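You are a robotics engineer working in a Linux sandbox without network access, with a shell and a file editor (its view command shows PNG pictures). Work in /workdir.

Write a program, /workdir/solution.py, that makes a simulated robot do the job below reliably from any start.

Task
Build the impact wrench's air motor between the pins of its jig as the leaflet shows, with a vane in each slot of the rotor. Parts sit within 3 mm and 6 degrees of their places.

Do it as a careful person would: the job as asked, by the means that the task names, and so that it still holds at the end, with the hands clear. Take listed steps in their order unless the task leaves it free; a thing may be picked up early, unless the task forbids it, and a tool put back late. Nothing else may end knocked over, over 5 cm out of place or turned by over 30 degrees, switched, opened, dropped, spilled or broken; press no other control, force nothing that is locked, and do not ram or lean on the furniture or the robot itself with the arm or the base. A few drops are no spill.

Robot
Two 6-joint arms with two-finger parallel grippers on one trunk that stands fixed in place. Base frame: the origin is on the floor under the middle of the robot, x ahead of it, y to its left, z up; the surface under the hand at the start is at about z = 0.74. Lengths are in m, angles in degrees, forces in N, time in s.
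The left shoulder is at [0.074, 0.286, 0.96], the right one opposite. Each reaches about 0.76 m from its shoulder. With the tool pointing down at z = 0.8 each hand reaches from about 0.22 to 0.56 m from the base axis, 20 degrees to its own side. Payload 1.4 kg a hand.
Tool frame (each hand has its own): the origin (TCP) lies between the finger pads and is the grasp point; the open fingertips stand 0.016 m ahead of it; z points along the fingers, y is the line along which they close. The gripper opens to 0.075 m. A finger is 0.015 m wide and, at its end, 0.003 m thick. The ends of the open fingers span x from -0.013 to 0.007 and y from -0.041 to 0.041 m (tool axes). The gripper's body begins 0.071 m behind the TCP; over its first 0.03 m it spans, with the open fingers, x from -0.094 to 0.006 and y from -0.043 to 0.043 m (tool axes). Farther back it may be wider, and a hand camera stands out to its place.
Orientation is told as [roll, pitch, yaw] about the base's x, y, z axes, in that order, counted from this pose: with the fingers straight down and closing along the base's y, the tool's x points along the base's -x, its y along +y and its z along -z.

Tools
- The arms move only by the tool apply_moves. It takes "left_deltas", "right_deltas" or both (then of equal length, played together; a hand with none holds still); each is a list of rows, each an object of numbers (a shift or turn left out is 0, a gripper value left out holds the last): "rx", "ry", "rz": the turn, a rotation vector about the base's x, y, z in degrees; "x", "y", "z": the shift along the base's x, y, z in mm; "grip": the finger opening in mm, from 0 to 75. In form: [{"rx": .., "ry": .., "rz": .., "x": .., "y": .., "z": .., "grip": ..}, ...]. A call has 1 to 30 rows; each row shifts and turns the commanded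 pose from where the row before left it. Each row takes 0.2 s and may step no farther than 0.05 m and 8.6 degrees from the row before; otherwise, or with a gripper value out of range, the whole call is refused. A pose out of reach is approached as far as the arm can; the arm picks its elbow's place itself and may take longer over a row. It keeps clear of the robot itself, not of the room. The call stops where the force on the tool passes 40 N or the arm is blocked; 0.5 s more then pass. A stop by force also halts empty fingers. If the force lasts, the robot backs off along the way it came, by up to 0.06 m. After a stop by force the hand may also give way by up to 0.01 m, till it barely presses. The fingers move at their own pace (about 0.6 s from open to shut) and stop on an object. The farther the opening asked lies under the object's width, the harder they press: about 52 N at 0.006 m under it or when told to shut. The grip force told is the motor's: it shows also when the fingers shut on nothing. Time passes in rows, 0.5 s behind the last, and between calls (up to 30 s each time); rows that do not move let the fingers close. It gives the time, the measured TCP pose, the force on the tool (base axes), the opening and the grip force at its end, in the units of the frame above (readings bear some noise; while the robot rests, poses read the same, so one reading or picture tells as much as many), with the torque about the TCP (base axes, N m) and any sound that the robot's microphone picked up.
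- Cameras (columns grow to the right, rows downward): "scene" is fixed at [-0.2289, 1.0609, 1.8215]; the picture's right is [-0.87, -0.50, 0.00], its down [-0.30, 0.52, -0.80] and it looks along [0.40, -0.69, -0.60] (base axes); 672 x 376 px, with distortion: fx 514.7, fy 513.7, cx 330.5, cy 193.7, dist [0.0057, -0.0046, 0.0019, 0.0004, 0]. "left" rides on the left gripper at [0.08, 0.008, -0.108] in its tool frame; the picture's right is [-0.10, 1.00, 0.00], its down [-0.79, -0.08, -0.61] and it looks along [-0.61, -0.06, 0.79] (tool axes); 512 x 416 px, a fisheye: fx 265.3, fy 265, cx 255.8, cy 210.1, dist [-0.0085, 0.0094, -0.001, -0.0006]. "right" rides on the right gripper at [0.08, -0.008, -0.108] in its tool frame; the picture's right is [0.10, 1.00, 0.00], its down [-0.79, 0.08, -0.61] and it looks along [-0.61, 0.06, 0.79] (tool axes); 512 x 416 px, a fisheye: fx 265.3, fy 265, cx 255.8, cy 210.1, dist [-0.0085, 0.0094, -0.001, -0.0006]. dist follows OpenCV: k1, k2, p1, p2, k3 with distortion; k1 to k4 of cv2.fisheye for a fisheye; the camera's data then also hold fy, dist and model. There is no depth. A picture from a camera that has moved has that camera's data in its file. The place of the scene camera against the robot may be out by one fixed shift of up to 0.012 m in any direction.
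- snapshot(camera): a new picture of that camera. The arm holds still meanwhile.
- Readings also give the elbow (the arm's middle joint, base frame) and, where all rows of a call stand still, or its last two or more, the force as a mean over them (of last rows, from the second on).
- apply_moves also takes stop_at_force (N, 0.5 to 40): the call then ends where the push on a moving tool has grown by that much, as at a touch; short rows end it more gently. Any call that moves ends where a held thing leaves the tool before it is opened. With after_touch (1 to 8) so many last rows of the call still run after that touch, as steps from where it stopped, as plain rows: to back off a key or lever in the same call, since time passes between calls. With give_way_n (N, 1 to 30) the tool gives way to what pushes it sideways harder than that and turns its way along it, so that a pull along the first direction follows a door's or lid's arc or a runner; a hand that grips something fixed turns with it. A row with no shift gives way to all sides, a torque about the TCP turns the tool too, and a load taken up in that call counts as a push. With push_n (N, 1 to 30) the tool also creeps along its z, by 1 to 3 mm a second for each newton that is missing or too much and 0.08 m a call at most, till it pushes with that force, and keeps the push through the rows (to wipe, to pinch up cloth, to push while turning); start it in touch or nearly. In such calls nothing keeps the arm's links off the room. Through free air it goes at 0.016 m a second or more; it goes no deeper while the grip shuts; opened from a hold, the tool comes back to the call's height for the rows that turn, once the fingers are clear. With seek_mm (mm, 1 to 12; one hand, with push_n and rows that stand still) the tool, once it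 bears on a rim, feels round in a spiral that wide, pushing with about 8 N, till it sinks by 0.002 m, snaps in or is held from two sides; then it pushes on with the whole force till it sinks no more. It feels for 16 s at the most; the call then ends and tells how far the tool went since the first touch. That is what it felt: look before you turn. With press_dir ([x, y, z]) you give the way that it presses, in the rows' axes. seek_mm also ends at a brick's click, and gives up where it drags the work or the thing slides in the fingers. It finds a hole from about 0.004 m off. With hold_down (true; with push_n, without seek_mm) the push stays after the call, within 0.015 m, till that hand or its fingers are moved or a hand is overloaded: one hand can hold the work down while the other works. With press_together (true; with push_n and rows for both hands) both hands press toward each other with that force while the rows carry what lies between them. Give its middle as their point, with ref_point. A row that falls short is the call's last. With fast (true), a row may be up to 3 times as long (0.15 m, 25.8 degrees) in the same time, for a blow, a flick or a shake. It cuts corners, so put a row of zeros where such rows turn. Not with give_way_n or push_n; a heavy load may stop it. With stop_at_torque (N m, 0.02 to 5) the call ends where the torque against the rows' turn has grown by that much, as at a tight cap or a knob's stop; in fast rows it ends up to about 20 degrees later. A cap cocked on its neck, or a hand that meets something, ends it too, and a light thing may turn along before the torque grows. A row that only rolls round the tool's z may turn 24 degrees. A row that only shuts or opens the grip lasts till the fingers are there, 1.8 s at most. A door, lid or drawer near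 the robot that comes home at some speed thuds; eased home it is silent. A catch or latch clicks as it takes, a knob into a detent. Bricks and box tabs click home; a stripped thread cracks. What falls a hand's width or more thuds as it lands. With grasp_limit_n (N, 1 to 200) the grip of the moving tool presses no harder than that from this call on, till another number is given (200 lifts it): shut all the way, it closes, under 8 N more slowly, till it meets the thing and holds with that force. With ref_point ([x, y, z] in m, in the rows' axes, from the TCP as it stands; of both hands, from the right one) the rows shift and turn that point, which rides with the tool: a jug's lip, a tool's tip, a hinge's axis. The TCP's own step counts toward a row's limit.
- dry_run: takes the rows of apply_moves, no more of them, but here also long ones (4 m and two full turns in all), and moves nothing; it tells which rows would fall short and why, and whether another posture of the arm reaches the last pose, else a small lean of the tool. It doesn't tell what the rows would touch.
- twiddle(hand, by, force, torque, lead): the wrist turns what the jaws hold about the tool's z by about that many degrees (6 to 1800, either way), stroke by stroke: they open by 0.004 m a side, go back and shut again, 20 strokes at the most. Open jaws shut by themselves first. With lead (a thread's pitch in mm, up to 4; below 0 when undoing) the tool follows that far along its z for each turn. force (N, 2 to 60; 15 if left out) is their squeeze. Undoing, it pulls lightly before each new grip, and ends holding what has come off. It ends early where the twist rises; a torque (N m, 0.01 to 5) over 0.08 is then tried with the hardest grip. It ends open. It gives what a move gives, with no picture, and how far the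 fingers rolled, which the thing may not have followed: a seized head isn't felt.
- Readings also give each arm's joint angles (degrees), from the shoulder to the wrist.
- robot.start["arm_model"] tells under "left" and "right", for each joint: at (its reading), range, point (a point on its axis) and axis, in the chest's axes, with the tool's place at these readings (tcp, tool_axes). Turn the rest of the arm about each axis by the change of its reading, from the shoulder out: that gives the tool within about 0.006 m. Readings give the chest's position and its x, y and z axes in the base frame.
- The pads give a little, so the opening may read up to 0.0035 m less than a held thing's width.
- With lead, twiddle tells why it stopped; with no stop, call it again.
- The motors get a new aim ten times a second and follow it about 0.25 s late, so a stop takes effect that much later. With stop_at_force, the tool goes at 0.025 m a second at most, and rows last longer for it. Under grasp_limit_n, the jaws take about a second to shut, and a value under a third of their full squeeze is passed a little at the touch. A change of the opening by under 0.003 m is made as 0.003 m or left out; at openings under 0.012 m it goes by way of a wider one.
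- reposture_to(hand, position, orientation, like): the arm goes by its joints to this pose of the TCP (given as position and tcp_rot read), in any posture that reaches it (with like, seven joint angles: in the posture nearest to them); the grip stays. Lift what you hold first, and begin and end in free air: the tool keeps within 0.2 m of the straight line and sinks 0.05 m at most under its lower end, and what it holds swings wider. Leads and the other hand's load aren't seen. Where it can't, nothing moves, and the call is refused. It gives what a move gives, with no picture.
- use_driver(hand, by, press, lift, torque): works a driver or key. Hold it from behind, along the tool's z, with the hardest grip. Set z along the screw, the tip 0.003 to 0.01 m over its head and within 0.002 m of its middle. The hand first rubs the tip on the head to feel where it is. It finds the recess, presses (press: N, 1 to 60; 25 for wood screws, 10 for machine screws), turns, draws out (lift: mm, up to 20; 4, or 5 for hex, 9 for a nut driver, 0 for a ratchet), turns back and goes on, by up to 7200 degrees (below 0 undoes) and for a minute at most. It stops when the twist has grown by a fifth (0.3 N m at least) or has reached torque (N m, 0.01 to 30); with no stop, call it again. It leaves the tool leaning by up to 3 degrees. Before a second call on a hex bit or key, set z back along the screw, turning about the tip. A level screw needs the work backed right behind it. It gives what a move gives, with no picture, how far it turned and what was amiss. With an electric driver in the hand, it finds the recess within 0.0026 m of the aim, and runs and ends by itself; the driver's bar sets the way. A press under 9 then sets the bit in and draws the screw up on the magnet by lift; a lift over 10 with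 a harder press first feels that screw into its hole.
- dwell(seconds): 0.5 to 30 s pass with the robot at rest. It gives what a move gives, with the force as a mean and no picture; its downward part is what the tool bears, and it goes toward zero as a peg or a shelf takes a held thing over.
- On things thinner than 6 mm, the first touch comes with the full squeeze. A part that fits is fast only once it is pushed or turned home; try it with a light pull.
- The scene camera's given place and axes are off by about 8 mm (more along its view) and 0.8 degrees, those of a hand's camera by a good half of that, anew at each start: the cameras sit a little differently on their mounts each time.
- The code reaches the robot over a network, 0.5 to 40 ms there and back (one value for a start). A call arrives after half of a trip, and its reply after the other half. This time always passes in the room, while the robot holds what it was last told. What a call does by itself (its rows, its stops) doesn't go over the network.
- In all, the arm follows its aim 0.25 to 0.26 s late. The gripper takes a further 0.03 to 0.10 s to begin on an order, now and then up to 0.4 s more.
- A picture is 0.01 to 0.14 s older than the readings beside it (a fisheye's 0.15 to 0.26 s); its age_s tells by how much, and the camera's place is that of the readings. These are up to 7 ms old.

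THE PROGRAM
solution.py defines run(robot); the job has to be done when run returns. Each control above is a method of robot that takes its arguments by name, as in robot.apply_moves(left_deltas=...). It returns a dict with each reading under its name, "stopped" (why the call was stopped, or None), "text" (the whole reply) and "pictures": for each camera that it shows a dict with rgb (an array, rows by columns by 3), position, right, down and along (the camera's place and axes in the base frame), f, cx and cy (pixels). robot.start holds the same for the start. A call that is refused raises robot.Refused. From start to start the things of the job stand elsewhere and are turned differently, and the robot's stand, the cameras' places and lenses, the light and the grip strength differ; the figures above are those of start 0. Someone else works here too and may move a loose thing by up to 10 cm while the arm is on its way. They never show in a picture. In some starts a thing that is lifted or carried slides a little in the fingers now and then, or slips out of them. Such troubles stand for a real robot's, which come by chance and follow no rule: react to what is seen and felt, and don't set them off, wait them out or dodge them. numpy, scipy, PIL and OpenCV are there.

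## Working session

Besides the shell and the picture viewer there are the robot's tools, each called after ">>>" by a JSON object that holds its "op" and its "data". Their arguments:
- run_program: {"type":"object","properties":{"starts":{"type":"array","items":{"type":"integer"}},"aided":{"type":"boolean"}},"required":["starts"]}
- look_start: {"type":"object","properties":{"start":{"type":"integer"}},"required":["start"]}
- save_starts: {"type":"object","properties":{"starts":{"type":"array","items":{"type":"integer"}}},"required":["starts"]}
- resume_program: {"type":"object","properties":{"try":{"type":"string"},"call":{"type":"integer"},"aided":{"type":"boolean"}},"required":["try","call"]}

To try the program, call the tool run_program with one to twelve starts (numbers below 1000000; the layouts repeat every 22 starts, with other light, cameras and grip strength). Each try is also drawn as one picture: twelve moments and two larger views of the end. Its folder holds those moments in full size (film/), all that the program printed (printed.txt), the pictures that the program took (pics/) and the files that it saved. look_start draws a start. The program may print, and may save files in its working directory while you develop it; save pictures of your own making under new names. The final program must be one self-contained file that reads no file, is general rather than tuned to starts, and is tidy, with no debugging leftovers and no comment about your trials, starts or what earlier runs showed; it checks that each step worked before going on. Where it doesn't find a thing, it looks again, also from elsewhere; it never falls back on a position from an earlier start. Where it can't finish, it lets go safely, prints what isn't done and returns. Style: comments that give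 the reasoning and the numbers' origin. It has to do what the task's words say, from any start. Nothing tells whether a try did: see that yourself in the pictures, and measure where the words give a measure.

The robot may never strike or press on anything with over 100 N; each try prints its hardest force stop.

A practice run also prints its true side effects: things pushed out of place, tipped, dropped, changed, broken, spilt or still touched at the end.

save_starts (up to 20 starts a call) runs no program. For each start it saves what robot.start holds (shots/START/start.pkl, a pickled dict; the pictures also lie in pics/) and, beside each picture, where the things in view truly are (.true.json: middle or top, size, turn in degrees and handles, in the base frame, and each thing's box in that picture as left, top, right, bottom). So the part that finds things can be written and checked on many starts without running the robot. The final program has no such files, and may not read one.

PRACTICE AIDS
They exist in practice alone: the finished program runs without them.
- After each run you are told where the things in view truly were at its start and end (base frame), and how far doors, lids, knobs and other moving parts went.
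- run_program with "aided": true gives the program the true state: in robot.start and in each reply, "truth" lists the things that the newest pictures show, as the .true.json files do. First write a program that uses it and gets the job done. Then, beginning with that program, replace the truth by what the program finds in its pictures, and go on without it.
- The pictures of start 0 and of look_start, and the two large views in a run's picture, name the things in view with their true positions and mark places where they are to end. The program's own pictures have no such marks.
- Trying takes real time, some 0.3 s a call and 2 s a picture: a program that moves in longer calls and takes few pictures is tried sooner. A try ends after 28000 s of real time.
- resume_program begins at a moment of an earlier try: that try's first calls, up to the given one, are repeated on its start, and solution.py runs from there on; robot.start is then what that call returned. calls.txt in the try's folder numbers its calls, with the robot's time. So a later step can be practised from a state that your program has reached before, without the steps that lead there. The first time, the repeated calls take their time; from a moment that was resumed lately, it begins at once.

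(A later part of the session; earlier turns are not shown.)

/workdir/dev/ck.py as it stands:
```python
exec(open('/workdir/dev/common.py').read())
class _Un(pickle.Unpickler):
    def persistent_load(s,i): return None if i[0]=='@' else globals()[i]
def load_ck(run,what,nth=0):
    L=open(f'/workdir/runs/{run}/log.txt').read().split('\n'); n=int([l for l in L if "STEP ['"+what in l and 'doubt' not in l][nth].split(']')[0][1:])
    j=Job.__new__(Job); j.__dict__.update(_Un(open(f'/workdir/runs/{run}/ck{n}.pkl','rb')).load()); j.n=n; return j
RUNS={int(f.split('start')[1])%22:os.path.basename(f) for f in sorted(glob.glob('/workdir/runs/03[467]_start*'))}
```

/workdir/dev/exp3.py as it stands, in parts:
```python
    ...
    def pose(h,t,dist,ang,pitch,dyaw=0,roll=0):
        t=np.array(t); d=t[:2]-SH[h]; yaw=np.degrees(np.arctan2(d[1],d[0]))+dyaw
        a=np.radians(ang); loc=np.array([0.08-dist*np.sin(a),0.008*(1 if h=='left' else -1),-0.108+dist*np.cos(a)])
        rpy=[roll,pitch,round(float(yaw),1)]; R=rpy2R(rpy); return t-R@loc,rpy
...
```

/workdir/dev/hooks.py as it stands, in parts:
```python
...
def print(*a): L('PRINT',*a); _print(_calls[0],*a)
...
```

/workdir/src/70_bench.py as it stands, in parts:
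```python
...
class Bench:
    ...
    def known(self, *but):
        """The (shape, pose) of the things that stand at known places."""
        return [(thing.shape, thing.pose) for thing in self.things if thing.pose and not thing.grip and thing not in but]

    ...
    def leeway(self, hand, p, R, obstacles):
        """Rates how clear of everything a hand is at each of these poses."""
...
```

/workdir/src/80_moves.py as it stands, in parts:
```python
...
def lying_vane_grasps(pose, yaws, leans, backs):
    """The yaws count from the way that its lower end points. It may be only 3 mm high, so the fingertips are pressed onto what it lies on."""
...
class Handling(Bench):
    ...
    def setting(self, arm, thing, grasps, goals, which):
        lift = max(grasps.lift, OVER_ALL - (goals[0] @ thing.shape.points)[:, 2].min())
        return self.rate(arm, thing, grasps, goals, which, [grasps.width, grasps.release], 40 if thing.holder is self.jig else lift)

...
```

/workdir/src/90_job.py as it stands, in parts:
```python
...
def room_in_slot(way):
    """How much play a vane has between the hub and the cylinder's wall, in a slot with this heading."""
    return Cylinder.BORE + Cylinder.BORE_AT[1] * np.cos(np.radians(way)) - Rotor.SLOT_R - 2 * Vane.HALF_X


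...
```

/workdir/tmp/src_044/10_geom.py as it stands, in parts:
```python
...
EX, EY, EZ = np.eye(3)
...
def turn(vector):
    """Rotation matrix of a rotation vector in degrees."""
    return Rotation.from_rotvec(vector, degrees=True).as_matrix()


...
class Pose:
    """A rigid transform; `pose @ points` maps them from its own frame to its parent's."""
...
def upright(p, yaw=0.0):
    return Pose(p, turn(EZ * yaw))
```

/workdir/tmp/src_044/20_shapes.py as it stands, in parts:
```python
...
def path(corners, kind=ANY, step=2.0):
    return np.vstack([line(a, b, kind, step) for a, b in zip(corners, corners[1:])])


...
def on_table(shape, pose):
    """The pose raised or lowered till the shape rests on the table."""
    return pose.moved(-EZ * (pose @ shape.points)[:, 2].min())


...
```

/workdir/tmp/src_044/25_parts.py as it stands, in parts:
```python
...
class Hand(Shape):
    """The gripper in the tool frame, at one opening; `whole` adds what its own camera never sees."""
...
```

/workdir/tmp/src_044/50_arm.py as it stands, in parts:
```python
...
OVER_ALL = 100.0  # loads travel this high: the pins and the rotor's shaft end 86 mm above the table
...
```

```bash
cd /workdir && cat src/70_bench.py
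```

```text
# ---------------------------------------------------------------- what the robot knows of the bench

ON_BLACK = Jig.SEAT + 12
ON_CYLINDER = ON_BLACK + Cylinder.HEIGHT


class Thing:
    """`pose` is where it was last seen, in the room. While a hand holds it, `grip` is its pose in the tool frame.
    `seat` is a part's place in the jig or a vane's in the rack; while it sits there, that is its `holder`."""

    def __init__(self, shape, seat=None, holder=None):
        self.shape, self.seat, self.holder = shape, seat, holder
        self.pose = self.grip = self.last = None

    def lose(self, where=None):
        """Its place is no longer known; the last one tells where to look first."""
        self.last, self.pose, self.grip = where or self.pose or self.last, None, None


def play_in_grip(thing):
    """The covariance of a held thing's pose in the tool frame. The pads centre it and square it;
    it may slide along them, swing about the line between them, and a round thing may roll."""
    if isinstance(thing.shape, Vane):  # one from the rack is seen edge on, and only its sliding lengthwise can be told
        slide, swing = (0.1, 0.1) if thing.pose.tilt < 10 else (1, 2)
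        return covariance([slide, 0.4, slide, 0.5, swing, 0.3]) + along(3 * thing.grip.R[:, 2], np.zeros(3))
    return covariance([3, 0.4, 3, 0.5, 4, 0.5]) + along(np.zeros(3), 4 * thing.grip.R[:, 2])


class Bench:
    # Where each arm looks over the table from: the distance from its waist, the heading toward
    # the robot's middle, the height and the lean. The leaflet stays clear of the hand at that height.
    LOOKOUTS = [(320, 10, 240, 0), (440, 8, 230, 10), (450, 33, 220, 10), (370, 38, 230, 3)]
    OTHERWISE = [(0, 0), (25, 6), (15, -7)]  # each new survey looks from a little elsewhere: nearer, and aside

    def __init__(self, robot):
        self.robot, self.calibration = robot, Calibration()
        self.arms = [Arm(robot, side, self.calibration) for side in ("left", "right")]
        self.jig, self.leaflet, self.rack = Thing(Jig()), Thing(Leaflet()), Thing(Rack())
        self.black, self.cylinder = Thing(BlackPlate(), EZ * Jig.SEAT), Thing(Cylinder(), EZ * ON_BLACK)
        self.rotor, self.bronze = Thing(Rotor(), EZ * ON_BLACK), Thing(BronzePlate(), EZ * ON_CYLINDER)
        self.vanes = [Thing(Vane(), slot, self.rack) for slot in Rack.SLOTS]  # those not yet in the rotor
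        self.overview, self.table, self.surveys = [], None, 0

    @property
    def things(self):
        return [self.jig, self.leaflet, self.rack, self.bronze, self.black, self.cylinder, self.rotor] + self.vanes

    def known(self, *but):
        """The (shape, pose) of the things that stand at known places."""
        return [(thing.shape, thing.pose) for thing in self.things if thing.pose and not thing.grip and thing not in but]

    def travel(self, arm, pose):
        for other in self.arms:
            if other is not arm:
                other.park()
        arm.travel(pose)

    def picture(self, arm):
        arm.take_readings(self.robot.dwell(seconds=0.5))  # a picture is up to 0.26 s old
        return self.robot.snapshot(camera=arm.side)["pictures"][arm.side]

    def look(self, arm, load_free=True):
        """Takes a picture. That shows where the tool truly is, if the jig is in it, and how a held thing
        sits in the hand, if that hangs free of other things' edges."""
        view = View(self.picture(arm))
        expected = self.calibration.true(arm, arm.reading)
        tool, carried = arm.correction @ expected, [(Hand(arm.opening), Pose())]
        if arm.held and load_free:
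            view.place(Pose(), arm.mount, carried)
            self.measure_grip(view, arm.held, [(shape, tool.inv() @ pose) for shape, pose in self.known()])
        if arm.held:
            carried.append((arm.held.shape, arm.held.grip))
        view.place(tool, arm.mount, carried)
        if arm.travelled or np.hypot(*tool.p[:2]) < 60:  # from afar, the jig tells a small step less well than the joints do
            self.sight_jig(view, arm, arm.reading, carried, 8 if arm.travelled else 4)
        arm.correction = view.tool @ expected.inv()
        arm.slack = view.tool.minus(self.calibration.true(arm, arm.aim))
        arm.travelled = False
        return view

    def sight_jig(self, view, arm, reading, carried, error):
        """Corrects a view's pose, which may be off by `error` mm, by the jig in it, or else by the cylinder that sits in that."""
        spread = [error, error, error, error / 5, error / 5, error / 5]
        for anchor in [self.jig] + [self.cylinder] * (self.cylinder.holder is self.jig):
            pose = anchor.pose
            found = search(view, anchor.shape, [pose], spread, self.known(anchor), pixels_for(view, pose.p, 1.5 * error))
            view.anchored = found.score > SEEN and found.count > 100
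            if view.anchored:
                if arm.travelled and anchor is self.jig:
                    self.calibration.learn(arm, reading, found)
                view.place(pose @ found.pose.inv() @ view.tool, arm.mount, carried)
                return

    def measure_grip(self, view, thing, others):
        spread = play_in_grip(thing)
        found = fit(view, thing.shape, thing.grip, spread, others)
        if found.score < CLEARLY and thing.shape.SYMMETRY:
            swung = [Pose(EZ * PAD, turn(EY * angle)) @ Pose(-EZ * PAD) @ thing.grip for angle in range(-40, 41, 10)]
            anew = locate(view, thing.shape, swung, spread, others, 24, within=15)
            if anew.score * min(anew.count, found.count) > (found.score + 0.08) * found.count:
                found = anew
        if found.score > SEEN:
            thing.grip = found.pose

    def see(self, view, thing, error=5.0, within=15.0):
        """Finds a thing anew within about `error` mm and `within` degrees of its last place; tells whether it was there."""
        if thing is self.jig:
            return view.anchored
        if thing.holder is self.jig:
            return self.see_seated(view, thing, within)
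        if thing.holder is self.rack:  # a vane alone is too small and too like its neighbours
            return self.see(view, self.rack, error) and self.see_racked(view, thing)
        racked = [vane for vane in self.vanes if vane.holder is thing]
        shape, pose = Rack([vane.seat for vane in racked]) if racked else thing.shape, thing.pose
        spread = [error, error, error / 2, 1, 1, 4]
        if pose.tilt > 10:  # one picture doesn't tell how far off a fallen thing is, nor how it slopes along the line of sight
            sight, shape = unit(pose @ (EZ * shape.HEIGHT / 2) - view.pose.p), fallen(shape)
            spread = covariance([error] * 3 + [0.1] * 3) - along(0.9999 * error * sight, np.zeros(3))
            spread += sum(along(np.zeros(3), 5 * axis) for axis in ([sight, pose.R[:, 2]] if shape.SYMMETRY else [EZ]))
        others, radius = self.known(thing, *racked), pixels_for(view, pose.p, 1.5 * error)
        found = locate(view, shape, [pose], spread, others, radius, within)
        if shape.SYMMETRY:  # the outline alone may slip where a face mirrors the dark hand
            found = best([found, search(view, shape, [pose], spread, others, radius, keep=4)])
        if found.score < STILL_THERE or found.count < 30:
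            return False
        self.note(thing, found.pose)
        return True

    def note(self, thing, pose):
        thing.pose = pose
        for vane in self.vanes:
            if vane.holder is thing:
                vane.pose = pose @ Pose(vane.seat)

    def see_seated(self, view, thing, within=180):
        """Tells whether a part is at its place in the jig."""
        pose, spread, others = upright(thing.seat, thing.pose.yaw if thing.pose else 0), [1, 1, 0.4, 0.2, 0.2, 4], self.known(thing)
        # In the stack, rims lie close to each other, and a search by the outline may slip to a neighbour's.
        found = best([fit(view, thing.shape, pose, spread, others),
                      locate(view, thing.shape, [pose], spread, others, pixels_for(view, pose.p, 4.5), within)])
        if found.score < SEEN or found.count < 30 or np.linalg.norm(found.pose.p - thing.seat) > 2.5:
            return False
        thing.pose, thing.holder = found.pose, self.jig
        return True

    def see_racked(self, view, vane):
        """Tells whether a vane may be in its slot of the rack. Seen edge on, it only shows its place sideways."""
        pose = vane.pose
        found = search(view, vane.shape, [pose], [1, 1, 0.7, 0.5, 0.5, 1], self.known(vane), pixels_for(view, pose.p, 3))
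        if found.score > STILL_THERE:
            vane.pose = pose @ Pose(EY * (pose.inv() @ found.pose.p))
        return found.score > 0.15 or found.count < 30  # most empty slots score less

    def survey(self):
        """Looks over the table with both hands, and learns the arms' errors from the jig in these pictures."""
        shots, (back, aside) = [], self.OTHERWISE[self.surveys % len(self.OTHERWISE)]
        self.surveys += 1
        for arm in self.arms:
            for distance, inward, height, lean in self.LOOKOUTS:
                yaw = -(inward + aside) * arm.outward
                place = arm.chain.points[0] * [1, 1, 0] + (distance - back) * level(yaw) + EZ * (TABLE + height)
                self.travel(arm, self.calibration.true(arm, arm.within_reach(Pose(place, attitude(yaw, lean)))))
                if arm.opening < OPEN - 2:
                    arm.fingers(OPEN)
                shots.append((arm, self.picture(arm), arm.reading))
            if arm.mount is arm.told_mount:
                found = best(measure_mount(picture, arm.told_mount) for _, picture, _ in shots[-2:])
                if found.score < CLEARLY:
                    raise Trouble(f"the {arm.side} camera doesn't show its fingers")
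                arm.mount = found.pose
        carried = [(Hand(OPEN), Pose())]
        views = [(View(picture), arm, reading) for arm, picture, reading in shots]
        place = lambda view, arm, reading: view.place(self.calibration.true(arm, reading), arm.mount, carried)
        if not self.jig.pose:
            for shot in views:
                place(*shot)
            found = best(find_jig(view) for view, _, _ in views[1:3] + views[5:7])
            if found.score < SEEN:
                raise Trouble("the jig is not to be found")
            self.calibration.base = upright(found.pose.p * [1, 1, 0], found.pose.yaw).inv() @ self.calibration.base
            self.jig.pose = Pose()
        for shot in sorted(views, key=lambda shot: np.linalg.norm(self.calibration.true(*shot[1:]).p)):
            place(*shot)
            self.sight_jig(*shot, carried, 25)
        for shot in views:
            place(*shot)
        self.overview = [view for view, _, _ in views]
        self.table = Plan(self.overview, *WORK_AREA, 10, [], not_table)
        loose = [thing for thing in self.things[2:] if thing.holder is not self.jig]
        for thing in loose:
            thing.lose()
        for thing in [self.leaflet] * (not self.leaflet.pose) + loose:
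            if thing not in self.vanes and not self.find(thing):  # the vanes are found with their rack
                raise Trouble(f"the {thing.shape.NAME} is not to be found")

    def find(self, thing):
        """Looks for a thing in the overview and, where that leaves a doubt, from close up."""
        finder, known, last = FINDERS[type(thing.shape)], self.known(thing), thing.last
        spots, found = likely_spots(self.overview, thing.shape, known), Fit(Pose())
        if thing is self.rack and last:
            spots.insert(0, last)
        if thing is self.rotor:  # likeliest in its rack, or near where it last was
            hole = self.rack.pose @ Pose(np.r_[Rack.HOLE, Rack.HEIGHT])
            spots = [hole] + sorted(spots, key=lambda spot: np.linalg.norm((spot.p - (last or hole).p)[:2]))[:4]
        for spot in spots:
            middle = spot.p + EZ * 15
            clear = [view for view in self.overview
                     if view.shows(view.pixels(middle), 20) and not hidden(middle[None], view.pose.p, view.hand, 5)[0]]
            clear.sort(key=lambda view: np.linalg.norm(view.pose.p - middle))
            found = best([found] + [finder(view, thing.shape, spot, known) for view in clear[:3]])
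            if found.score > CLEARLY:
                break
        if found.score < CLEARLY and thing is not self.leaflet:
            found = self.find_close_up(thing, spots[thing is self.rotor:], found)
        if found.score < SEEN:
            return False
        # With few vanes left the rack's ends look alike, but nobody turns it round.
        reversed_ = thing is self.rack and last and abs(wrap(found.pose.yaw - last.yaw)) > 90
        self.note(thing, found.pose @ upright((0, 0, 0), 180) if reversed_ else found.pose)
        return True

    def find_close_up(self, thing, spots, guess):
        """Goes from place to place. A part that has fallen on the jig or the rack leaves no blob, so these are searched too."""
        finder, known = FINDERS[type(thing.shape)], self.known(thing)
        places = [[guess.pose]] * bool(guess.score > SEEN) + [[spot] for spot in spots]
        if thing is not self.rack:
            on_rack = [self.rack.pose @ Pose((x, y, 0)) for y in (55, 5, -45) for x in (-23, 23)]
            places += [[Pose()], on_rack] if thing is self.rotor else [[Pose()]]
        if thing.last:
            places.sort(key=lambda place: np.linalg.norm((place[0].p - thing.last.p)[:2]) + 60 * all(place[0] is not spot for spot in spots))
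        for place in places:
            middle = np.mean([spot.p for spot in place], axis=0)
            views = [self.inspect(middle)]
            found = finder(views[0], thing.shape, place[0], known)
            found.score *= rests(thing.shape, found.pose, known)
            if found.score < CLEARLY and thing is not self.rack:
                for _ in range(2):
                    views.append(self.inspect(middle, views))
                found = best(find_fallen(views, thing.shape, spot, known) for spot in place)
            if found.score > SEEN:
                return found
        return Fit(Pose())

    def find_vane(self, vane):
        """One that has fallen; the red blobs nearest to where it was lost come first."""
        known = self.known(vane)
        for spot in sorted(likely_spots(self.overview, vane.shape, known), key=lambda spot: np.linalg.norm((spot.p - vane.last.p)[:2])):
            with suppress(Trouble):
                views = []
                for _ in range(3):
                    views.append(self.inspect(spot.p, views))
                found = find_lying_vane(views, vane.shape, spot, known)
                if found.score > SEEN:
                    vane.pose = found.pose
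                    return
        raise Trouble("a vane is not to be found")

    def free_spots(self, radius, near, count):
        """Places on the table with nothing within `radius`, well apart, the nearest to a point first."""
        steps = np.arange(-radius, radius + 1, Plan.CELL)
        points = self.table.points * [1, 1, 0]
        taken = ~self.table.seen | (self.table.marked > 0.5)
        free = cv2.filter2D(taken.astype(np.float32), -1, (np.hypot(*np.meshgrid(steps, steps)) <= radius).astype(np.float32)) < 8
        for shape, pose in self.known():
            free &= shape.gap(pose.inv() @ (points + EZ * 3)) > radius
        points, spots = points[free], []
        while len(points) and len(spots) < count:
            spots.append(points[np.linalg.norm(points - near, axis=1).argmin()])
            points = points[np.linalg.norm(points - spots[-1], axis=1) > 45]
        return spots

    def inspect(self, point, before=()):
        """A view of a place on the table from as near as is safe, and from another side than those before."""
        yaws, leans, back, aside = (grid.ravel() for grid in np.meshgrid(range(-100, 101, 10), range(0, 51, 10), (0, 40, 110), (-40, 0, 40)))
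        R = attitude(yaws, leans)
        p = point * [1, 1, 0] + EZ * (OVER_ALL + 18) + back[:, None] * (attitude(yaws, 0) @ EX) + aside[:, None] * R[..., 1]
        sights = heading((point - p - R @ self.arms[0].mount.p).T)
        apart = np.min([np.abs(wrap(sights - heading(point - view.pose.p))) for view in before] + [60 + 0 * yaws], axis=0)
        merits = np.array([self.ease(arm, p, R, [OPEN], [0], self.known()) for arm in self.arms])
        merits += 0.7 * apart - 0.2 * leans - 0.1 * np.abs(yaws) - 0.15 * back - 0.2 * np.abs(aside)
        if merits.max() == -np.inf:
            raise Trouble("a place on the table is out of reach")
        side, choice = np.unravel_index(merits.argmax(), merits.shape)
        self.travel(self.arms[side], Pose(p[choice], R[choice]))
        return self.look(self.arms[side])

    def ease(self, arm, p, R, openings, lifts, obstacles):
        """How well each of many tool poses suits: -inf if a joint or something around forbids it.
        The joints must also allow the poses that lie higher by `lifts`."""
        room = np.min([arm.chain.room(self.calibration.joints(arm, p + EZ * lift, R)) for lift in lifts], axis=0)
        ease, usable = np.full(len(p), -np.inf), np.flatnonzero(room > 3)
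        hands = [Hand(opening, whole=True) for opening in openings]
        for first in range(0, len(usable), 200):  # a few at a time, to spare memory
            some = usable[first:first + 200]
            ease[some] = np.minimum(room[some], 15) + np.min([self.leeway(hand, p[some], R[some], obstacles) for hand in hands], axis=0)
        for pose in arm.failed_at:
            ease -= 25 * (np.linalg.norm(p - pose.p, axis=1) < 50) * (np.linalg.norm(turn_of(R @ pose.R.T), axis=1) < 8)
        return ease

    def leeway(self, hand, p, R, obstacles):
        """Rates how clear of everything a hand is at each of these poses."""
        points = hand.points @ R.transpose(0, 2, 1) + p[:, None]
        gap = (points[..., 2] * np.where(hand.points[:, 2] > 0, 3, 1)).min(1)  # the tips may come close to the table
        around = np.vstack([pose @ shape.points for shape, pose in obstacles])
        around = around[np.linalg.norm(around[:, None] - p[None, ::7], axis=2).min(1) < 200]
        gap = np.minimum(gap, hand.gap((around - p[:, None]) @ R).min(1, initial=np.inf))
        for shape, pose in obstacles:
            gap = np.minimum(gap, shape.gap(pose.inv() @ points).min(1) - (3 if isinstance(shape, Leaflet) else 0))
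        # Other things on the bench are not modelled: the hand's bulk should keep above them.
        bulk = points[:, hand.points[:, 2] < -30]
        risk = (self.table.at(self.table.marked, bulk) * np.clip(55 - bulk[..., 2], 0, 20)).max(1)
        return np.where(gap > 1, 3 * np.minimum(gap, 5) - 0.5 * risk, -np.inf)
```

```bash
cd /workdir && cat > tmp/v10.py <<'E'
exec(open('/workdir/dev/ck.py').read())
j=load_ck('044_start334','vane',0)
v=j.vanes[0]; j.vanes=[v]; v.holder=None; rotor=j.rotor
v.pose=on_table(v.shape,Pose((-130,0,0),turn(EZ*-90)@turn(EX*90))@upright(-EZ*20,90))
g=lying_vane_grasps(v.pose,[0],[45],[13]); G=Pose(g.p[0],g.R[0]); print(g.release,OVER_ALL)
goal=upright(rotor.pose.p,-90)@upright((11.9+.7*room_in_slot(-90),0,25),0)
T=goal@G
print(j.setting(j.arms[1],v,g,[goal],np.array([True])))
lift = max(g.lift, OVER_ALL - (goal @ v.shape.points)[:, 2].min()); print(lift)
for o in (g.width,g.release):
    h=Hand(o,whole=True)
    for ob in j.known(v): print(o,ob[0].NAME,j.leeway(h,T.p[None],T.R[None],[ob,j.known(v)[0]]))
E
python tmp/v10.py; sed -n 1,126p src/20_shapes.py | grep -n "class Hand" ; grep -n "class Hand" -A42 src/2*.py
```

```text
13 100.0
[[-inf]]
47.06241080680117
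3.0000000000000044 jig [-inf]
3.0000000000000044 leaflet [-inf]
3.0000000000000044 rack [-inf]
3.0000000000000044 bronze end plate [-inf]
3.0000000000000044 black end plate [-inf]
3.0000000000000044 cylinder [-inf]
3.0000000000000044 rotor [-inf]
13 jig [12.36]
13 leaflet [12.36]
13 rack [12.36]
13 bronze end plate [12.36]
13 black end plate [12.36]
13 cylinder [12.36]
13 rotor [12.36]
src/25_parts.py:45:class Hand(Shape):
src/25_parts.py-46-    """The gripper in the tool frame, at one opening; `whole` adds what its own camera never sees."""
src/25_parts.py-47-
src/25_parts.py-48-    def __init__(self, opening, whole=False):
src/25_parts.py-49-        self.half = opening / 2
src/25_parts.py-50-        self.solids = [block(-98, 8, -62, 62, -140, -55)]
src/25_parts.py-51-        for side in (1, -1):
src/25_parts.py-52-            ends = [(6.5, 16, 2.7), (-6.5, 16, 2.7), (6.5, -10, 7.2), (-26, -10, 7.2)]
src/25_parts.py-53-            roots = [(6.5, -10, 7.2), (-26, -10, 7.2), (6.5, -50, 23.5), (-58, -37, 18), (6.5, -62, 23.5), (-88, -62, 23.5)]
src/25_parts.py-54-            for corners in (ends, roots):
src/25_parts.py-55-                self.solids.append(Hull([(x, side * (self.half + y), z) for x, z, thick in corners for y in (0, thick)]))
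src/25_parts.py-56-        if whole:
src/25_parts.py-57-            camera = Pose((80, 0, -108), turn(EY * -37.6)) @ block(-16, 16, -26, 26, -30, 5).corners
src/25_parts.py-58-            self.solids += [Hull(np.vstack([camera, block(0, 8, -26, 26, -150, -120).corners])), block(-85, -5, -40, 40, -240, -140)]
src/25_parts.py-59-
src/25_parts.py-60-    def edges(self, eye):
src/25_parts.py-61-        """The fingers' outlines: their outer edge on the camera's side, the tip, and the far edge of the pad."""
src/25_parts.py-62-        outer = [(6.5, 22.1, -46), (6.5, 7.2, -10), (6.5, 2.65, 15.8), (6.5, 0.45, 15.8)]
src/25_parts.py-63-        inner = [(-7.0, 0.45, 15), (-20, 0.45, 0), (-33, 0.45, -20)]
src/25_parts.py-64-        return np.vstack([path([(x, side * (self.half + y), z) for x, y, z in corners[::side]], DARK)
src/25_parts.py-65-                          for side in (1, -1) for corners in (outer, inner)])
src/25_parts.py-66-
src/25_parts.py-67-
src/25_parts.py-68-class Jig(Shape):
src/25_parts.py-69-    """The blue plate with its seat; the two pins stand on the y axis. FOOT and BRIM are where its chamfered edges show."""
src/25_parts.py-70-    NAME = "jig"
src/25_parts.py-71-    HALF_X, HALF_Y, FOOT, BASE = 42.2, 50.15, 1.4, 5.8
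src/25_parts.py-72-    SEAT_R, BRIM, SEAT, HOLE_R = 29.1, 14.5, 16.0, 6.8
src/25_parts.py-73-    SCREW_X, SCREW_Y, SCREW_Z, SCREW_R = 34.2, 42.25, 8.7, 3.9
src/25_parts.py-74-    LABEL_0, LABEL_1, LABEL_Y = -40.5, -30.8, 26.3
src/25_parts.py-75-    PIN_Y, PIN_R, PIN_TOP = 25.6, 1.85, 84.5
src/25_parts.py-76-
src/25_parts.py-77-    def __init__(self):
src/25_parts.py-78-        self.solids = [block(-self.HALF_X, self.HALF_X, -self.HALF_Y, self.HALF_Y, 0, self.BASE),
src/25_parts.py-79-                       Round(self.SEAT_R, 0, self.BRIM, bore=self.HOLE_R)]
src/25_parts.py-80-        self.solids += [Round(self.PIN_R, 0, self.PIN_TOP, (0, y)) for y in (-self.PIN_Y, self.PIN_Y)]
src/25_parts.py-81-
src/25_parts.py-82-    def edges(self, eye):
src/25_parts.py-83-        rim = rectangle(-self.HALF_X, self.HALF_X, -self.HALF_Y, self.HALF_Y, self.FOOT, BLUE, 2.5)
src/25_parts.py-84-        rim[np.cross(rim[:, 3:6], eye - rim[:, :3])[:, 2] > 0, 2] = self.BASE  # far sides show their upper edge
src/25_parts.py-85-        out = [rim, rectangle(self.LABEL_0, self.LABEL_1, -self.LABEL_Y, self.LABEL_Y, self.BASE, BRIGHT, 2.5),
src/25_parts.py-86-               arc(self.SEAT_R, self.BRIM, step=3), arc(self.HOLE_R, self.BRIM, DARK)]
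src/25_parts.py-87-        out += [arc(self.SCREW_R, self.SCREW_Z, BRIGHT, centre=(a * self.SCREW_X, b * self.SCREW_Y))
```

```bash
cd /workdir && cat src/50_arm.py; sed -n 1,221p src/60_find.py | grep -n "vane" 
```

```text
# ---------------------------------------------------------------- moving an arm
# The room's frame is the jig's: the origin lies on the table under its middle, x points away from its label.

class Trouble(Exception):
    """A step did not work out; whoever started it looks again and tries anew."""


FINGERS_DOWN = np.diag([-1.0, 1.0, -1.0])
TABLE = 740.0  # height in the base frame
OPEN = 75.0
PAD = 11.0  # the middle of the pads' ends lies this far ahead of the TCP
OVER_ALL = 100.0  # loads travel this high: the pins and the rotor's shaft end 86 mm above the table


def attitude(yaw, lean):
    """The tool with its fingers closing level. They lean by `lean` from straight down toward the heading `yaw`."""
    angles = np.stack(np.broadcast_arrays(-np.asarray(lean, float), yaw), -1)
    return Rotation.from_euler("yz", angles, degrees=True).as_matrix() @ FINGERS_DOWN


class Calibration:
    """Tells where the tools truly are from where they are read, and learns that from sightings of the jig.

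    Offsets of the joints and a sag under gravity explain the readings' error to about 1 mm and 0.25 degrees;
    the rest is play. They are kept in a Kalman filter, with the place of the robot's base.
    """
    BASE = [25, 25, 4, 0.3, 0.3, 3]
    ARM = [1.5, 1.5, 1.5, 3, 2.5, 1] + [0.7] * 3 + [1, 1, 1, 0.25, 0.25, 0.25]  # offsets, sag, the hand on its flange
    PLAY = np.diag([1.3, 1.3, 1.3, 0.25, 0.25, 0.25]) ** 2

    def __init__(self):
        self.base = Pose(-EZ * TABLE)
        self.covariance = np.diag(self.BASE + 2 * self.ARM) ** 2
        self.values = np.zeros(len(self.covariance))

    def parts(self, arm, values):
        """The base's pose, the arm's offsets and sags, and the hand's pose on its flange."""
        offsets, sag, flange = np.split(values[6:].reshape(2, -1)[int(arm.side == "right")], [6, 9])
        return self.base.moved(values[:3], values[3:6]), offsets, sag, Pose(flange[:3], turn(flange[3:]))

    def error(self, arm, reading, values):
        """The error as two factors: the true pose is first @ reading @ second."""
        base, offsets, sag, flange = self.parts(arm, values)
        joints = arm.chain.inverse(reading.p, reading.R)
        tool, points, axes = arm.chain.forward(joints)
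        levers = (np.cross(tool @ [-20, 0, -90] - points[1:4], -EZ) * axes[1:4]).sum(1) / [300, 300, 100]
        bent = arm.chain.forward(joints + offsets + np.r_[0, sag * levers, 0, 0])[0]
        return base @ bent @ tool.inv(), flange

    def joints(self, arm, p, R):
        """The joints' readings for many tool poses in the room, with the sag as it is over the jig."""
        base, offsets, sag, _ = self.parts(arm, self.values)
        return arm.chain.inverse(base.inv() @ p, base.R.T @ R) - offsets - np.r_[0, sag * [1.4, 0.8, 0.4], 0, 0]

    def true(self, arm, reading, values=None):
        first, second = self.error(arm, reading, self.values if values is None else values)
        return first @ reading @ second

    def reading_for(self, arm, pose):
        reading = self.base.inv() @ pose
        for _ in range(3):
            first, second = self.error(arm, reading, self.values)
            reading = first.inv() @ pose @ second.inv()
        return reading

    def slopes(self, arm, reading):
        """How the jig would seem to move with each of the values."""
        back = self.true(arm, reading).inv()
        return np.column_stack([(self.true(arm, reading, self.values + 0.01 * step) @ back).minus(Pose()) / 0.01
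                                for step in np.eye(len(self.values))])

    def learn(self, arm, reading, jig):
        slopes = self.slopes(arm, reading)
        miss = jig.pose.minus(Pose())
        spread = slopes @ self.covariance @ slopes.T + self.PLAY + np.linalg.inv(jig.information + 1e-3 * np.eye(6))
        # A sighting far from all that was seen before tells more about the moment than about the arm.
        spread *= max(1.0, miss @ np.linalg.solve(spread, miss) / 20)
        gain = self.covariance @ slopes.T @ np.linalg.inv(spread)
        self.values = self.values - gain @ miss
        self.covariance = self.covariance - gain @ slopes @ self.covariance


class Arm:
    def __init__(self, robot, side, calibration):
        self.robot, self.side, self.calibration = robot, side, calibration
        self.outward = 1 if side == "left" else -1
        start = robot.start
        self.chain = Chain(start["arm_model"][side], Pose(1000 * np.array(start["chest position"]), np.transpose(start["chest axes"])))
        self.held, self.squeezed = None, 0.0  # the thing between the fingers, and the opening as they shut on it
        self.take_readings(start)
        self.aim = self.reading  # what the arm was last told, in the terms of its readings
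        self.slack = np.zeros(6)  # how far the last picture showed the tool from where that should put it
        self.told_mount = self.mount = self.reading.inv() @ View(start["pictures"][side]).told
        self.correction = Pose()  # from the calibration's pose of the tool to the one last seen
        self.travelled = True
        self.failed_at = []  # the tool's poses where a step went wrong; other ways are tried first from then on

    def take_readings(self, reply):
        rotation = Rotation.from_euler("xyz", reply[self.side + "_tcp_rot"], degrees=True).as_matrix() @ FINGERS_DOWN
        self.reading = Pose(1000 * np.array(reply[self.side + "_position"]), rotation)
        self.opening = 1000 * reply[self.side + "_grip_width"]
        self.force = np.array(reply[self.side + "_contact_force"])
        if reply.get("stopped"):
            self.aim = self.reading  # the robot goes on from where the tool is
        if self.held and self.opening < self.squeezed / 2:
            thing, self.held = self.held, None
            thing.lose(self.calibration.true(self, self.reading) @ thing.grip)
            raise Trouble(f"the {thing.shape.NAME} has slipped from the fingers")

    @property
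    def goal(self):
        """Where the tool should be, going by what it was told."""
        return self.calibration.true(self, self.aim).moved(self.slack[:3], self.slack[3:])

    def play(self, rows):
        for first in range(0, len(rows), 30):
            reply = self.robot.apply_moves(**{self.side + "_deltas": rows[first:first + 30]})
            self.take_readings(reply)
            if reply["stopped"]:
                raise Trouble(f"the {self.side} arm was stopped ({reply['stopped']})")

    def follow(self, aims, pace, turning=6.0):
        """Goes through these aims by rows of at most `pace` mm and `turning` degrees."""
        rows = []
        for aim in aims:
            step = aim.minus(self.aim)
            for left in range(int(max(np.linalg.norm(step[:3]) / pace, np.linalg.norm(step[3:]) / turning)) + 1, 0, -1):
                row = (aim.minus(self.aim) / left).round(1)  # the robot takes rows in tenths
                rows.append(dict(zip(("x", "y", "z", "rx", "ry", "rz"), row.tolist())))
                self.aim = self.aim.moved(row[:3], row[3:])
        self.play(rows)

    def aim_for(self, pose):
        return self.calibration.reading_for(self, pose.moved(-self.slack[:3], -self.slack[3:]))

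    def move(self, *poses, pace=10.0, turning=6.0):
        """A short way through poses in the room."""
        self.follow([self.aim_for(pose) for pose in poses], pace, turning)

    def come_down(self, pose):
        """Friction and backlash leave each joint up to 0.3 degrees behind, which swallows a small step.
        So a fine move goes by way of a pose above, from which each joint arrives from the same side each time."""
        aim = self.aim_for(pose)
        joints = self.chain.inverse(aim.p + EZ * 10, aim.R)
        swung = self.chain.forward(joints + [0.6, -0.6, -0.2, 0.7, 1.6, -1.5])[0]  # sideways these cancel at the TCP
        self.follow([swung, aim], pace=4)

    def fingers(self, opening):
        self.play([{"grip": float(np.clip(opening, 0, OPEN))}])

    def lowest(self, pose):
        """The height of the lowest point of the hand and its load."""
        points = Hand(self.opening).points
        if self.held:
            points = np.vstack([points, self.held.grip @ self.held.shape.points])
        return (pose @ points)[:, 2].min()

    def within_reach(self, aim, margin=0.5, elbow=Chain.LEAST_ELBOW):
        """An aim in free air, drawn toward the arm's waist till the joints have this margin and the elbow this bend."""
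        inward = unit((self.chain.points[0] - aim.p) * [1, 1, 0])
        shifts = np.outer(np.arange(0, 150, 3.0), inward)
        joints = self.chain.inverse(aim.p + shifts, np.tile(aim.R, (len(shifts), 1, 1)))
        lack = np.maximum(margin - self.chain.room(joints), elbow - joints[:, 2]).clip(0)
        return aim.moved(shifts[lack.round().argmin()])

    def travel(self, pose):
        """Up, across over everything on the table, and down to a pose."""
        start = self.goal
        self.slack, self.correction, self.travelled = np.zeros(6), Pose(), True
        high = lambda at: at.moved(EZ * max(0.0, OVER_ALL - self.lowest(at)))
        first, last = (self.within_reach(self.aim_for(high(at))) for at in (start, pose))
        ends = [self.chain.inverse(aim.p, aim.R) for aim in (first, last)]
        count = int(max(np.linalg.norm(last.p - first.p) / 28, np.abs(ends[1] - ends[0]).max() / 6)) + 1
        across = []
        for share in np.arange(count + 1) / count:
            # Turning as the joints would keeps them within their ranges.
            aim = Pose(first.p + share * (last.p - first.p), self.chain.forward(ends[0] + share * (ends[1] - ends[0]))[0].R)
            # On the move, an elbow that is nearly straight overshoots to its end.
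            across.append(self.within_reach(self.aim_for(high(self.calibration.true(self, aim))), 4, 48))
        self.follow([first, *across, last, self.aim_for(pose)], pace=30, turning=8)
        # In free air the tool trails its aim by 3 mm at most. More shows that a row fell short, and the robot went on from there.
        for most in (4, 4, 12):
            if np.abs(self.reading.minus(self.aim) * [1, 1, 1, 2, 2, 2]).max() < most:
                return
            self.aim = self.reading
            self.move(pose)
        raise Trouble(f"the {self.side} arm doesn't get to where it is to go")

    def park(self):
        """Out of the other arm's way, beside its own shoulder."""
        pose = self.calibration.true(self, Pose([260, 400 * self.outward, TABLE + 250], attitude(20 * self.outward, 0)))
        if np.linalg.norm(pose.p - self.goal.p) > 60:
            self.travel(pose)
23:def vane_red(red, blue, light):
51:        return [spot for height in (4, 22) for spot in Plan(views, *WORK_AREA, height, screens, vane_red).spots(shape, [0], 4)
95:    # Both ends have the same outline; the vanes, redder than the wood, tell them apart.
182:def find_lying_vane(views, shape, spot, known):
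201:    a vane that has slid right out lies, to just past the cylinder's wall."""
212:def vane_off_hub(view, pose):
213:    """How far the vane in that slot has slid out from the hub, going by where its red ends; None if the slot is empty.
214:    Deep shadow may be as red as a vane, so a fifth of the lightness is added: that gives under 0.12, or over 0.33."""
```

```bash
cd /workdir && cat > tmp/v8.py <<'E'
exec(open('/workdir/dev/ck.py').read())
runs={int(f.split('start')[1])%22:os.path.basename(f) for f in sorted(glob.glob('/workdir/runs/04[02459]_start*'))}
for L,run in sorted(runs.items()):
    try: j=load_ck(run,'vane',0)
    except IndexError: continue
    v=j.vanes[0]; j.vanes=[v]; v.holder=None; rotor=j.rotor
    print(L,j.calibration.base.p[:2].round(), round(j.calibration.base.yaw))
    for roll in (0,90):
      for lean,depth,back in ((45,15,13),(45,12,15),(50,12,15),(-30,15,13)):
        v.pose=on_table(v.shape,Pose((-130,0,0),turn(EZ*-90)@turn(EX*90))@upright(-EZ*20,roll))
        g=lying_vane_grasps(v.pose,[0 if lean>0 else 180],[lean],[back*np.sign(lean)]); ways=np.arange(-120,121,5); g.release=max(g.width+3,13)
        goals=[upright(rotor.pose.p,way)@upright((11.9+.7*room_in_slot(way),0,40-depth),f) for way in ways for f in (0,180)]
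        s=''
        for a in j.arms:
            m=j.setting(a,v,g,goals,np.array([True]))[:,0].reshape(-1,2).max(1)
            s+=a.side[0]+str(ways[np.isfinite(m)].tolist()).replace(' ','')
        print('   ',roll,lean,depth,s)
E
python tmp/v8.py 2>&1 | cut -c1-220 | head -100
```

```text
0 [-501.    3.] 0
    0 45 15 l[-15,-10,-5,0]r[0,5,10,15]
    0 45 12 l[-15,-10,-5,0]r[0,5,10,15]
    0 50 12 l[-15,-10,-5,0]r[0,5,10,15]
    0 -30 15 l[-15,-10,-5,0,5,10,15,20,25,30,35,40,45]r[-45,-40,-35,-30,-25,-20,-15,-10,-5,0,5,10,15]
    90 45 15 l[]r[]
    90 45 12 l[]r[]
    90 50 12 l[]r[]
    90 -30 15 l[]r[]
1 [-572.   -3.] -5
    0 45 15 l[0]r[]
    0 45 12 l[0]r[]
    0 50 12 l[0,5]r[]
    0 -30 15 l[0,5,10,15,20,25,30,35,40,45]r[-45,-40,-35,-30,-25,-20,-15,-10,-5,0]
    90 45 15 l[]r[]
    90 45 12 l[]r[]
    90 50 12 l[]r[]
    90 -30 15 l[]r[]
2 [-497.  -70.] 1
    0 45 15 l[-45,-15,-10,-5,0]r[5,10]
    0 45 12 l[-45,-15,-10,-5,0]r[5,10]
    0 50 12 l[-45,-15,-10,-5,0,5]r[5,10]
    0 -30 15 l[-45,-15,-10,-5,0,5,10,15,20,25,30,35,40,45]r[-45,-40,-35,-30,-25,-20,-15,-10,-5,0,5,10]
    90 45 15 l[]r[]
    90 45 12 l[]r[]
    90 50 12 l[]r[]
    90 -30 15 l[]r[]
3 [-500.  -29.] 3
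    0 45 15 l[-10,-5,0]r[0,5,10]
    0 45 12 l[-15,-10,-5,0]r[0,5,10]
    0 50 12 l[-15,-10,-5,0]r[0,5,10]
    0 -30 15 l[-15,-10,-5,0,5,10,15,20,25,30,35,40,45]r[-45,-40,-35,-30,-25,-20,-15,-10,-5,0,5,10]
    90 45 15 l[]r[]
    90 45 12 l[]r[]
    90 50 12 l[]r[]
    90 -30 15 l[]r[]
4 [-509.   -3.] -1
    0 45 15 l[-10,-5,0]r[0,5,10,15]
    0 45 12 l[-10,-5,0]r[0,5,10,15]
    0 50 12 l[-10,-5,0]r[0,5,10,15]
    0 -30 15 l[-10,-5,0,5,10,15,20,25,30,35,40,45]r[-45,-40,-35,-30,-25,-20,-15,-10,-5,0,5,10,15]
    90 45 15 l[]r[]
    90 45 12 l[]r[]
    90 50 12 l[]r[]
    90 -30 15 l[]r[]
5 [-438.   31.] -4
    0 45 15 l[-45,-10,-5,0]r[0,5]
    0 45 12 l[-45,-15,-10,-5,0]r[0,5,10]
    0 50 12 l[-45,-15,-10,-5,0]r[0,5,10]
    0 -30 15 l[-20,-15,-10,-5,0,5,10,15,20,25,30,35,40]r[-45,-40,-35,-30,-25,-20,-15,-10,-5,0,5,10,15]
    90 45 15 l[]r[]
    90 45 12 l[]r[]
    90 50 12 l[]r[]
    90 -30 15 l[]r[]
6 [-538.  -52.] -1
    0 45 15 l[0]r[]
    0 45 12 l[]r[]
    0 50 12 l[5]r[]
    0 -30 15 l[0,5,10,15,20,25,30,35,40,45]r[-45,-40,-35,-30,-25,-20,-15,-10,-5]
    90 45 15 l[]r[]
    90 45 12 l[]r[]
    90 50 12 l[]r[]
    90 -30 15 l[]r[]
7 [-545.    8.] -2
    0 45 15 l[0]r[0]
    0 45 12 l[0]r[0]
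    0 50 12 l[]r[0]
    0 -30 15 l[0,5,10,15,20,25,30,35,40]r[-45,-40,-35,-30,-25,-20,-15,-10,-5,0]
    90 45 15 l[]r[]
    90 45 12 l[]r[]
    90 50 12 l[]r[]
    90 -30 15 l[120]r[]
8 [-515.  -19.] -4
    0 45 15 l[-45,-15,-10,-5,0]r[5,10]
    0 45 12 l[-45,-15,-10,-5,0]r[5,10]
    0 50 12 l[-45,-40,-15,-10,-5,0,5]r[5,10]
    0 -30 15 l[-45,-15,-10,-5,0,5,10,15,20,25,30,35,40,45]r[-45,-40,-35,-30,-25,-20,-15,-10,-5,0,5,10]
    90 45 15 l[]r[]
    90 45 12 l[]r[]
    90 50 12 l[]r[]
    90 -30 15 l[]r[]
9 [-499.  -33.] 2
    0 45 15 l[-10,-5,0]r[0,5,10]
    0 45 12 l[-10,-5,0]r[0,5,10]
    0 50 12 l[-10,-5,0]r[0,5,10]
    0 -30 15 l[-10,-5,0,5,10,15,20,25,30,35,40,45]r[-45,-40,-35,-30,-25,-20,-15,-10,-5,0,5,10]
    90 45 15 l[]r[]
    90 45 12 l[]r[]
    90 50 12 l[]r[]
    90 -30 15 l[]r[]
10 [-512.   67.] -2
    0 45 15 l[-15,-10,-5]r[0,5,10,15]
    0 45 12 l[-15,-10,-5]r[0,5,10,15]
    0 50 12 l[-10,-5]r[-5,0,5,10,15]
    0 -30 15 l[-15,-10,-5,0,5,10,15,20,25,30,35,40]r[-45,-40,-35,-25,-20,-15,-10,-5,0,5,10,15]
    90 45 15 l[]r[]
    90 45 12 l[]r[]
    90 50 12 l[]r[]
    90 -30 15 l[120]r[]
11 [-515.   25.] -3
```

```bash
cd /workdir && sed -n 20,62p src/60_find.py; echo ...; sed -n 135,197p src/60_find.py; tail -45 dev/hooks.py | cut -c1-220; cat dev/ed.py
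```

```text
    return blue - 0.5 * red > 0.15


def vane_red(red, blue, light):
    return red + 0.5 * blue > 0.5  # wood is nearly as red, but lacks blue


def colour_at(view, points):
    return np.median(view.sample(view.colours, view.pixels(points)), axis=0)


def trusted(found, count):
    """A fit of fewer edges than this may be chance."""
    return found if found.count >= count else Fit(found.pose)


def find_jig(view):
    """Before the jig is known, the room's frame is the robot's."""
    spots = Plan([view], (280, -250), (440, 560), 6, [], jig_blue).spots(Jig(), range(-40, 41, 10), 3)
    return best(trusted(search(view, Jig(), [spot.moved(by=EZ * yaw) for yaw in (-7, 0, 7)], [20, 20, 12, 3, 3, 20]), 150)
                for spot in spots)


def likely_spots(views, shape, known):
    """Where on the table a blob has about this shape's size and is not yet accounted for."""
    if isinstance(shape, Leaflet):
        return [Pose(EX * 120)]
    if isinstance(shape, Rack):
        return Plan(views, *WORK_AREA, shape.HEIGHT, known, wood).spots(shape, range(0, 180, 6), 5)
    if isinstance(shape, Vane):  # it may also lie on the jig or the rack
        screens = [(other, pose) for other, pose in known if not isinstance(other, (Jig, Rack))]
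        return [spot for height in (4, 22) for spot in Plan(views, *WORK_AREA, height, screens, vane_red).spots(shape, [0], 4)
                if abs(ground(spot.p, known) - height) < 8]
    if isinstance(shape, Ring):
        return Plan(views, *WORK_AREA, 0.9 * shape.HEIGHT, known, not_table).spots(shape, [0], 6)
    # The rotor mirrors the table, so its blob may be fainter than many others.
    return [spot for spot in Plan(views, *WORK_AREA, 24, known, not_table).spots(shape, [0], 14)
            if clearance(spot.p[None] + EZ * 18, known) > 4]


def clearance(points, known):
    return min(shape.gap(pose.inv() @ points).min() for shape, pose in known)

...
def fallen(shape):
    """A fallen ring's faces mirror other things than an upright one's, so its outline may have edges of any kind."""
    if not isinstance(shape, Ring):
        return shape
    return Only(shape, lambda eye: np.c_[shape.outline(eye)[:, :6], np.full(len(shape.outline(eye)), ANY)])


def rests(shape, pose, known):
    """Whether a thing at this pose touches something and its core is sunk into nothing, as far as a first sighting tells."""
    points = pose @ shape.points
    core = 0.7 * points + 0.3 * points.mean(0)
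    gap = lambda some: min(clearance(some, known), some[:, 2].min())
    return gap(points) < 8 and gap(core) > -4


def find_fallen(views, shape, spot, known):
    """A thing that may lie or lean any way, also on another one. That takes views from several sides."""
    heights = np.arange(0, 90, 2.0)
    around = spot.p * [1, 1, 0] + heights[:, None] * EZ
    top = heights[np.min([other.gap(pose.inv() @ around) for other, pose in known], axis=0) < 20].max(initial=0) - 18
    rough, spread, middle = fallen(shape), [15, 15, 8, 8, 8, 8], Pose(EZ * shape.HEIGHT / 2)

    def judged(pose):
        """Each view gets a fit of its own. Only the rotor's ends tell which way round it lies, so they count extra."""
        pose = fit(views, shape, pose, spread, known, (3, 2.5, 2)).pose
        parts = [shape, Only(shape, shape.ends) if isinstance(shape, Rotor) else rough]
        fits = [[fit(view, part, pose, [1] * 6, known, (2, 1.2)) for view in views] for part in parts]
        score = np.mean([sum(one.score * one.count for one in some) / (sum(one.count for one in some) + 8) for some in fits])
        return Fit(pose, score * (rests(shape, pose, known) and right_shade(views[0], shape, pose)))

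    def best_near(poses, count):
        starts = ranked([slide_in_views(views, rough, pose) for pose in poses], 16)
        poses = [found.pose for found in ranked([fit(views, rough, start.pose, spread, known, (5, 4, 3, 2.5)) for start in starts], count)]
        if isinstance(shape, Ring):
            poses = [turned for pose in poses[:2] for view in views for turned in spin_to_marks(view, shape, pose, known, keep=1)]
        else:
            poses += [pose @ Pose(EZ * shape.HEIGHT, turn(EX * 180)) for pose in poses]
        return best(judged(pose) for pose in poses)

    found = best_near([pose for height in np.arange(0, max(top, 0) + 12, 20)
                       for pose in resting_poses(views, shape, spot.p * [1, 1, 0] + EZ * height)], 4)
    for _ in range(2 if found.score > 0.3 else 0):  # a fit stops at the first edges that it meets; a nudge may lead on to the right ones
        nudged = [found.pose @ middle @ Pose(R=turn(angle * axis)) @ middle.inv() for axis in (EX, EY, EZ) for angle in (-8, 8)]
        found = best([found, best_near(nudged, 2)])
    return found


def find_lying_vane(views, shape, spot, known):
    """Flat or on its edge. Its ends are alike: the one toward the robot is taken for the top."""
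    fits, spread = [], [15, 15, 1, 0.1, 0.1, 10]
    for roll in (0, 90):
        lying = lambda point, way: on_table(shape, Pose(point, turn(EZ * way) @ turn(EX * 90)) @ upright(-EZ * shape.HEIGHT / 2, roll)).moved(EZ * ground(point, known))
        for start in ranked([slide_in_views(views, shape, lying(spot.p, way)) for way in range(-180, 0, 10)], 3):
            pose = lying(start.pose @ (EZ * shape.HEIGHT / 2), heading(start.pose.R[:, 2]) + 90)
            pose = fit(views, shape, pose, spread, known, (8, 6, 4, 3, 2.5, 2), pose).pose
            own = [fit(view, shape, pose, [1.5, 1.5, 1.5, 0.1, 0.1, 2], known, (3, 2, 1.2)) for view in views]
            fits.append(Fit(pose, sum(one.score * one.count for one in own) / (sum(one.count for one in own) + 20)))
    return best(fits)


FINDERS = {Leaflet: find_leaflet, BlackPlate: find_ring, BronzePlate: find_ring, Cylinder: find_ring,
           Rack: find_rack, Rotor: find_standing_rotor}

_miss=Handling.miss
def miss(self,*a,**k):
    m=_miss(self,*a,**k); L('  miss',m); return m
Handling.miss=miss
# checkpoints: tmp/resume.txt names one to go on from
class _Pk(pickle.Pickler):
    def persistent_id(s,o):
        if isinstance(o,type) and globals().get(o.__name__) is o and o.__module__==Pose.__module__: return o.__name__
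        if isinstance(o,Spy): return '@robot'
        if isinstance(o,View): return '@view'
class _Un(pickle.Unpickler):
    def persistent_load(s,i): return s.robot if i=='@robot' else None if i=='@view' else globals()[i]
_step=Job.step
def step(self):
    with open(f'ck{_calls[0]}.pkl','wb') as f: _Pk(f).dump(self.__dict__)
    L('STEP',self.missing()[:1],len(self.missing()),'doubt' if self.in_doubt else ''); _step(self)
Job.step=step
_ji=Job.__init__
def ji(self,robot):
    if robot.start['time_s']>0.5:
        f=open('/workdir/tmp/resume.txt').read().strip(); u=_Un(open(f,'rb')); u.robot=robot; self.__dict__.update(u.load()); _calls[0]=int(os.path.basename(f)[2:-4])
    else: _ji(self,robot)
Job.__init__=ji
_run=run
def run(robot):
    try: _run(Spy(robot))
    except BaseException:
        L(traceback.format_exc()); _print(traceback.format_exc()[-600:])
    finally:
        L('cpu %.0f'%(time.process_time()-_t0)); pickle.dump(VIEWS,open('views.pkl','wb')); pickle.dump(TRUTH,open('truth.pkl','wb'))
_fg=Arm.fingers
def fg(self,o):
    _fg(self,o)
    if o==0: L('  shut at %.1f'%self.opening)
Arm.fingers=fg
_flv=find_lying_vane
def find_lying_vane(views,shape,spot,known):
    f=_flv(views,shape,spot,known); L('  lying vane',[v.n for v in views],'spot',spot.p,'%.2f'%f.score,f.pose@(EZ*20),'head %.0f'%heading(f.pose.R[:,2]),'edge' if abs(f.pose.R[2,0])>.7 else 'flat'); return f
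_fvn=Bench.find_vane
def find_vane(self,vane):
    for k,v in enumerate(self.overview):
        if v: VIEWS[10000*self.surveys+k]=dict(pic=v.pic,side='',tool=(v.tool.p,v.tool.R),mount=((v.tool.inv()@v.pose).p,(v.tool.inv()@v.pose).R),opening=75,things=things_of(self))
    if not self.overview[0]: self.survey()
    L('  spots',[s.p.astype(int).tolist() for s in likely_spots(self.overview,vane.shape,self.known(vane))],'last',vane.last.p); return _fvn(self,vane)
Bench.find_vane=find_vane
def sub(p,a,b):
    import glob
    p=glob.glob(f'/workdir/src/{p}*')[0] if '/' not in p else p
    s=open(p).read(); assert s.count(a)==1,(p,a,s.count(a)); open(p,'w').write(s.replace(a,b))
def cut(p,a,b,new):
    import glob
    p=glob.glob(f'/workdir/src/{p}*')[0] if '/' not in p else p
    s=open(p).read(); assert s.count(a)==1,(p,a,s.count(a)); i=s.index(a); j=s.index(b,i+len(a)) if b else len(s); open(p,'w').write(s[:i]+new+s[j:])
```

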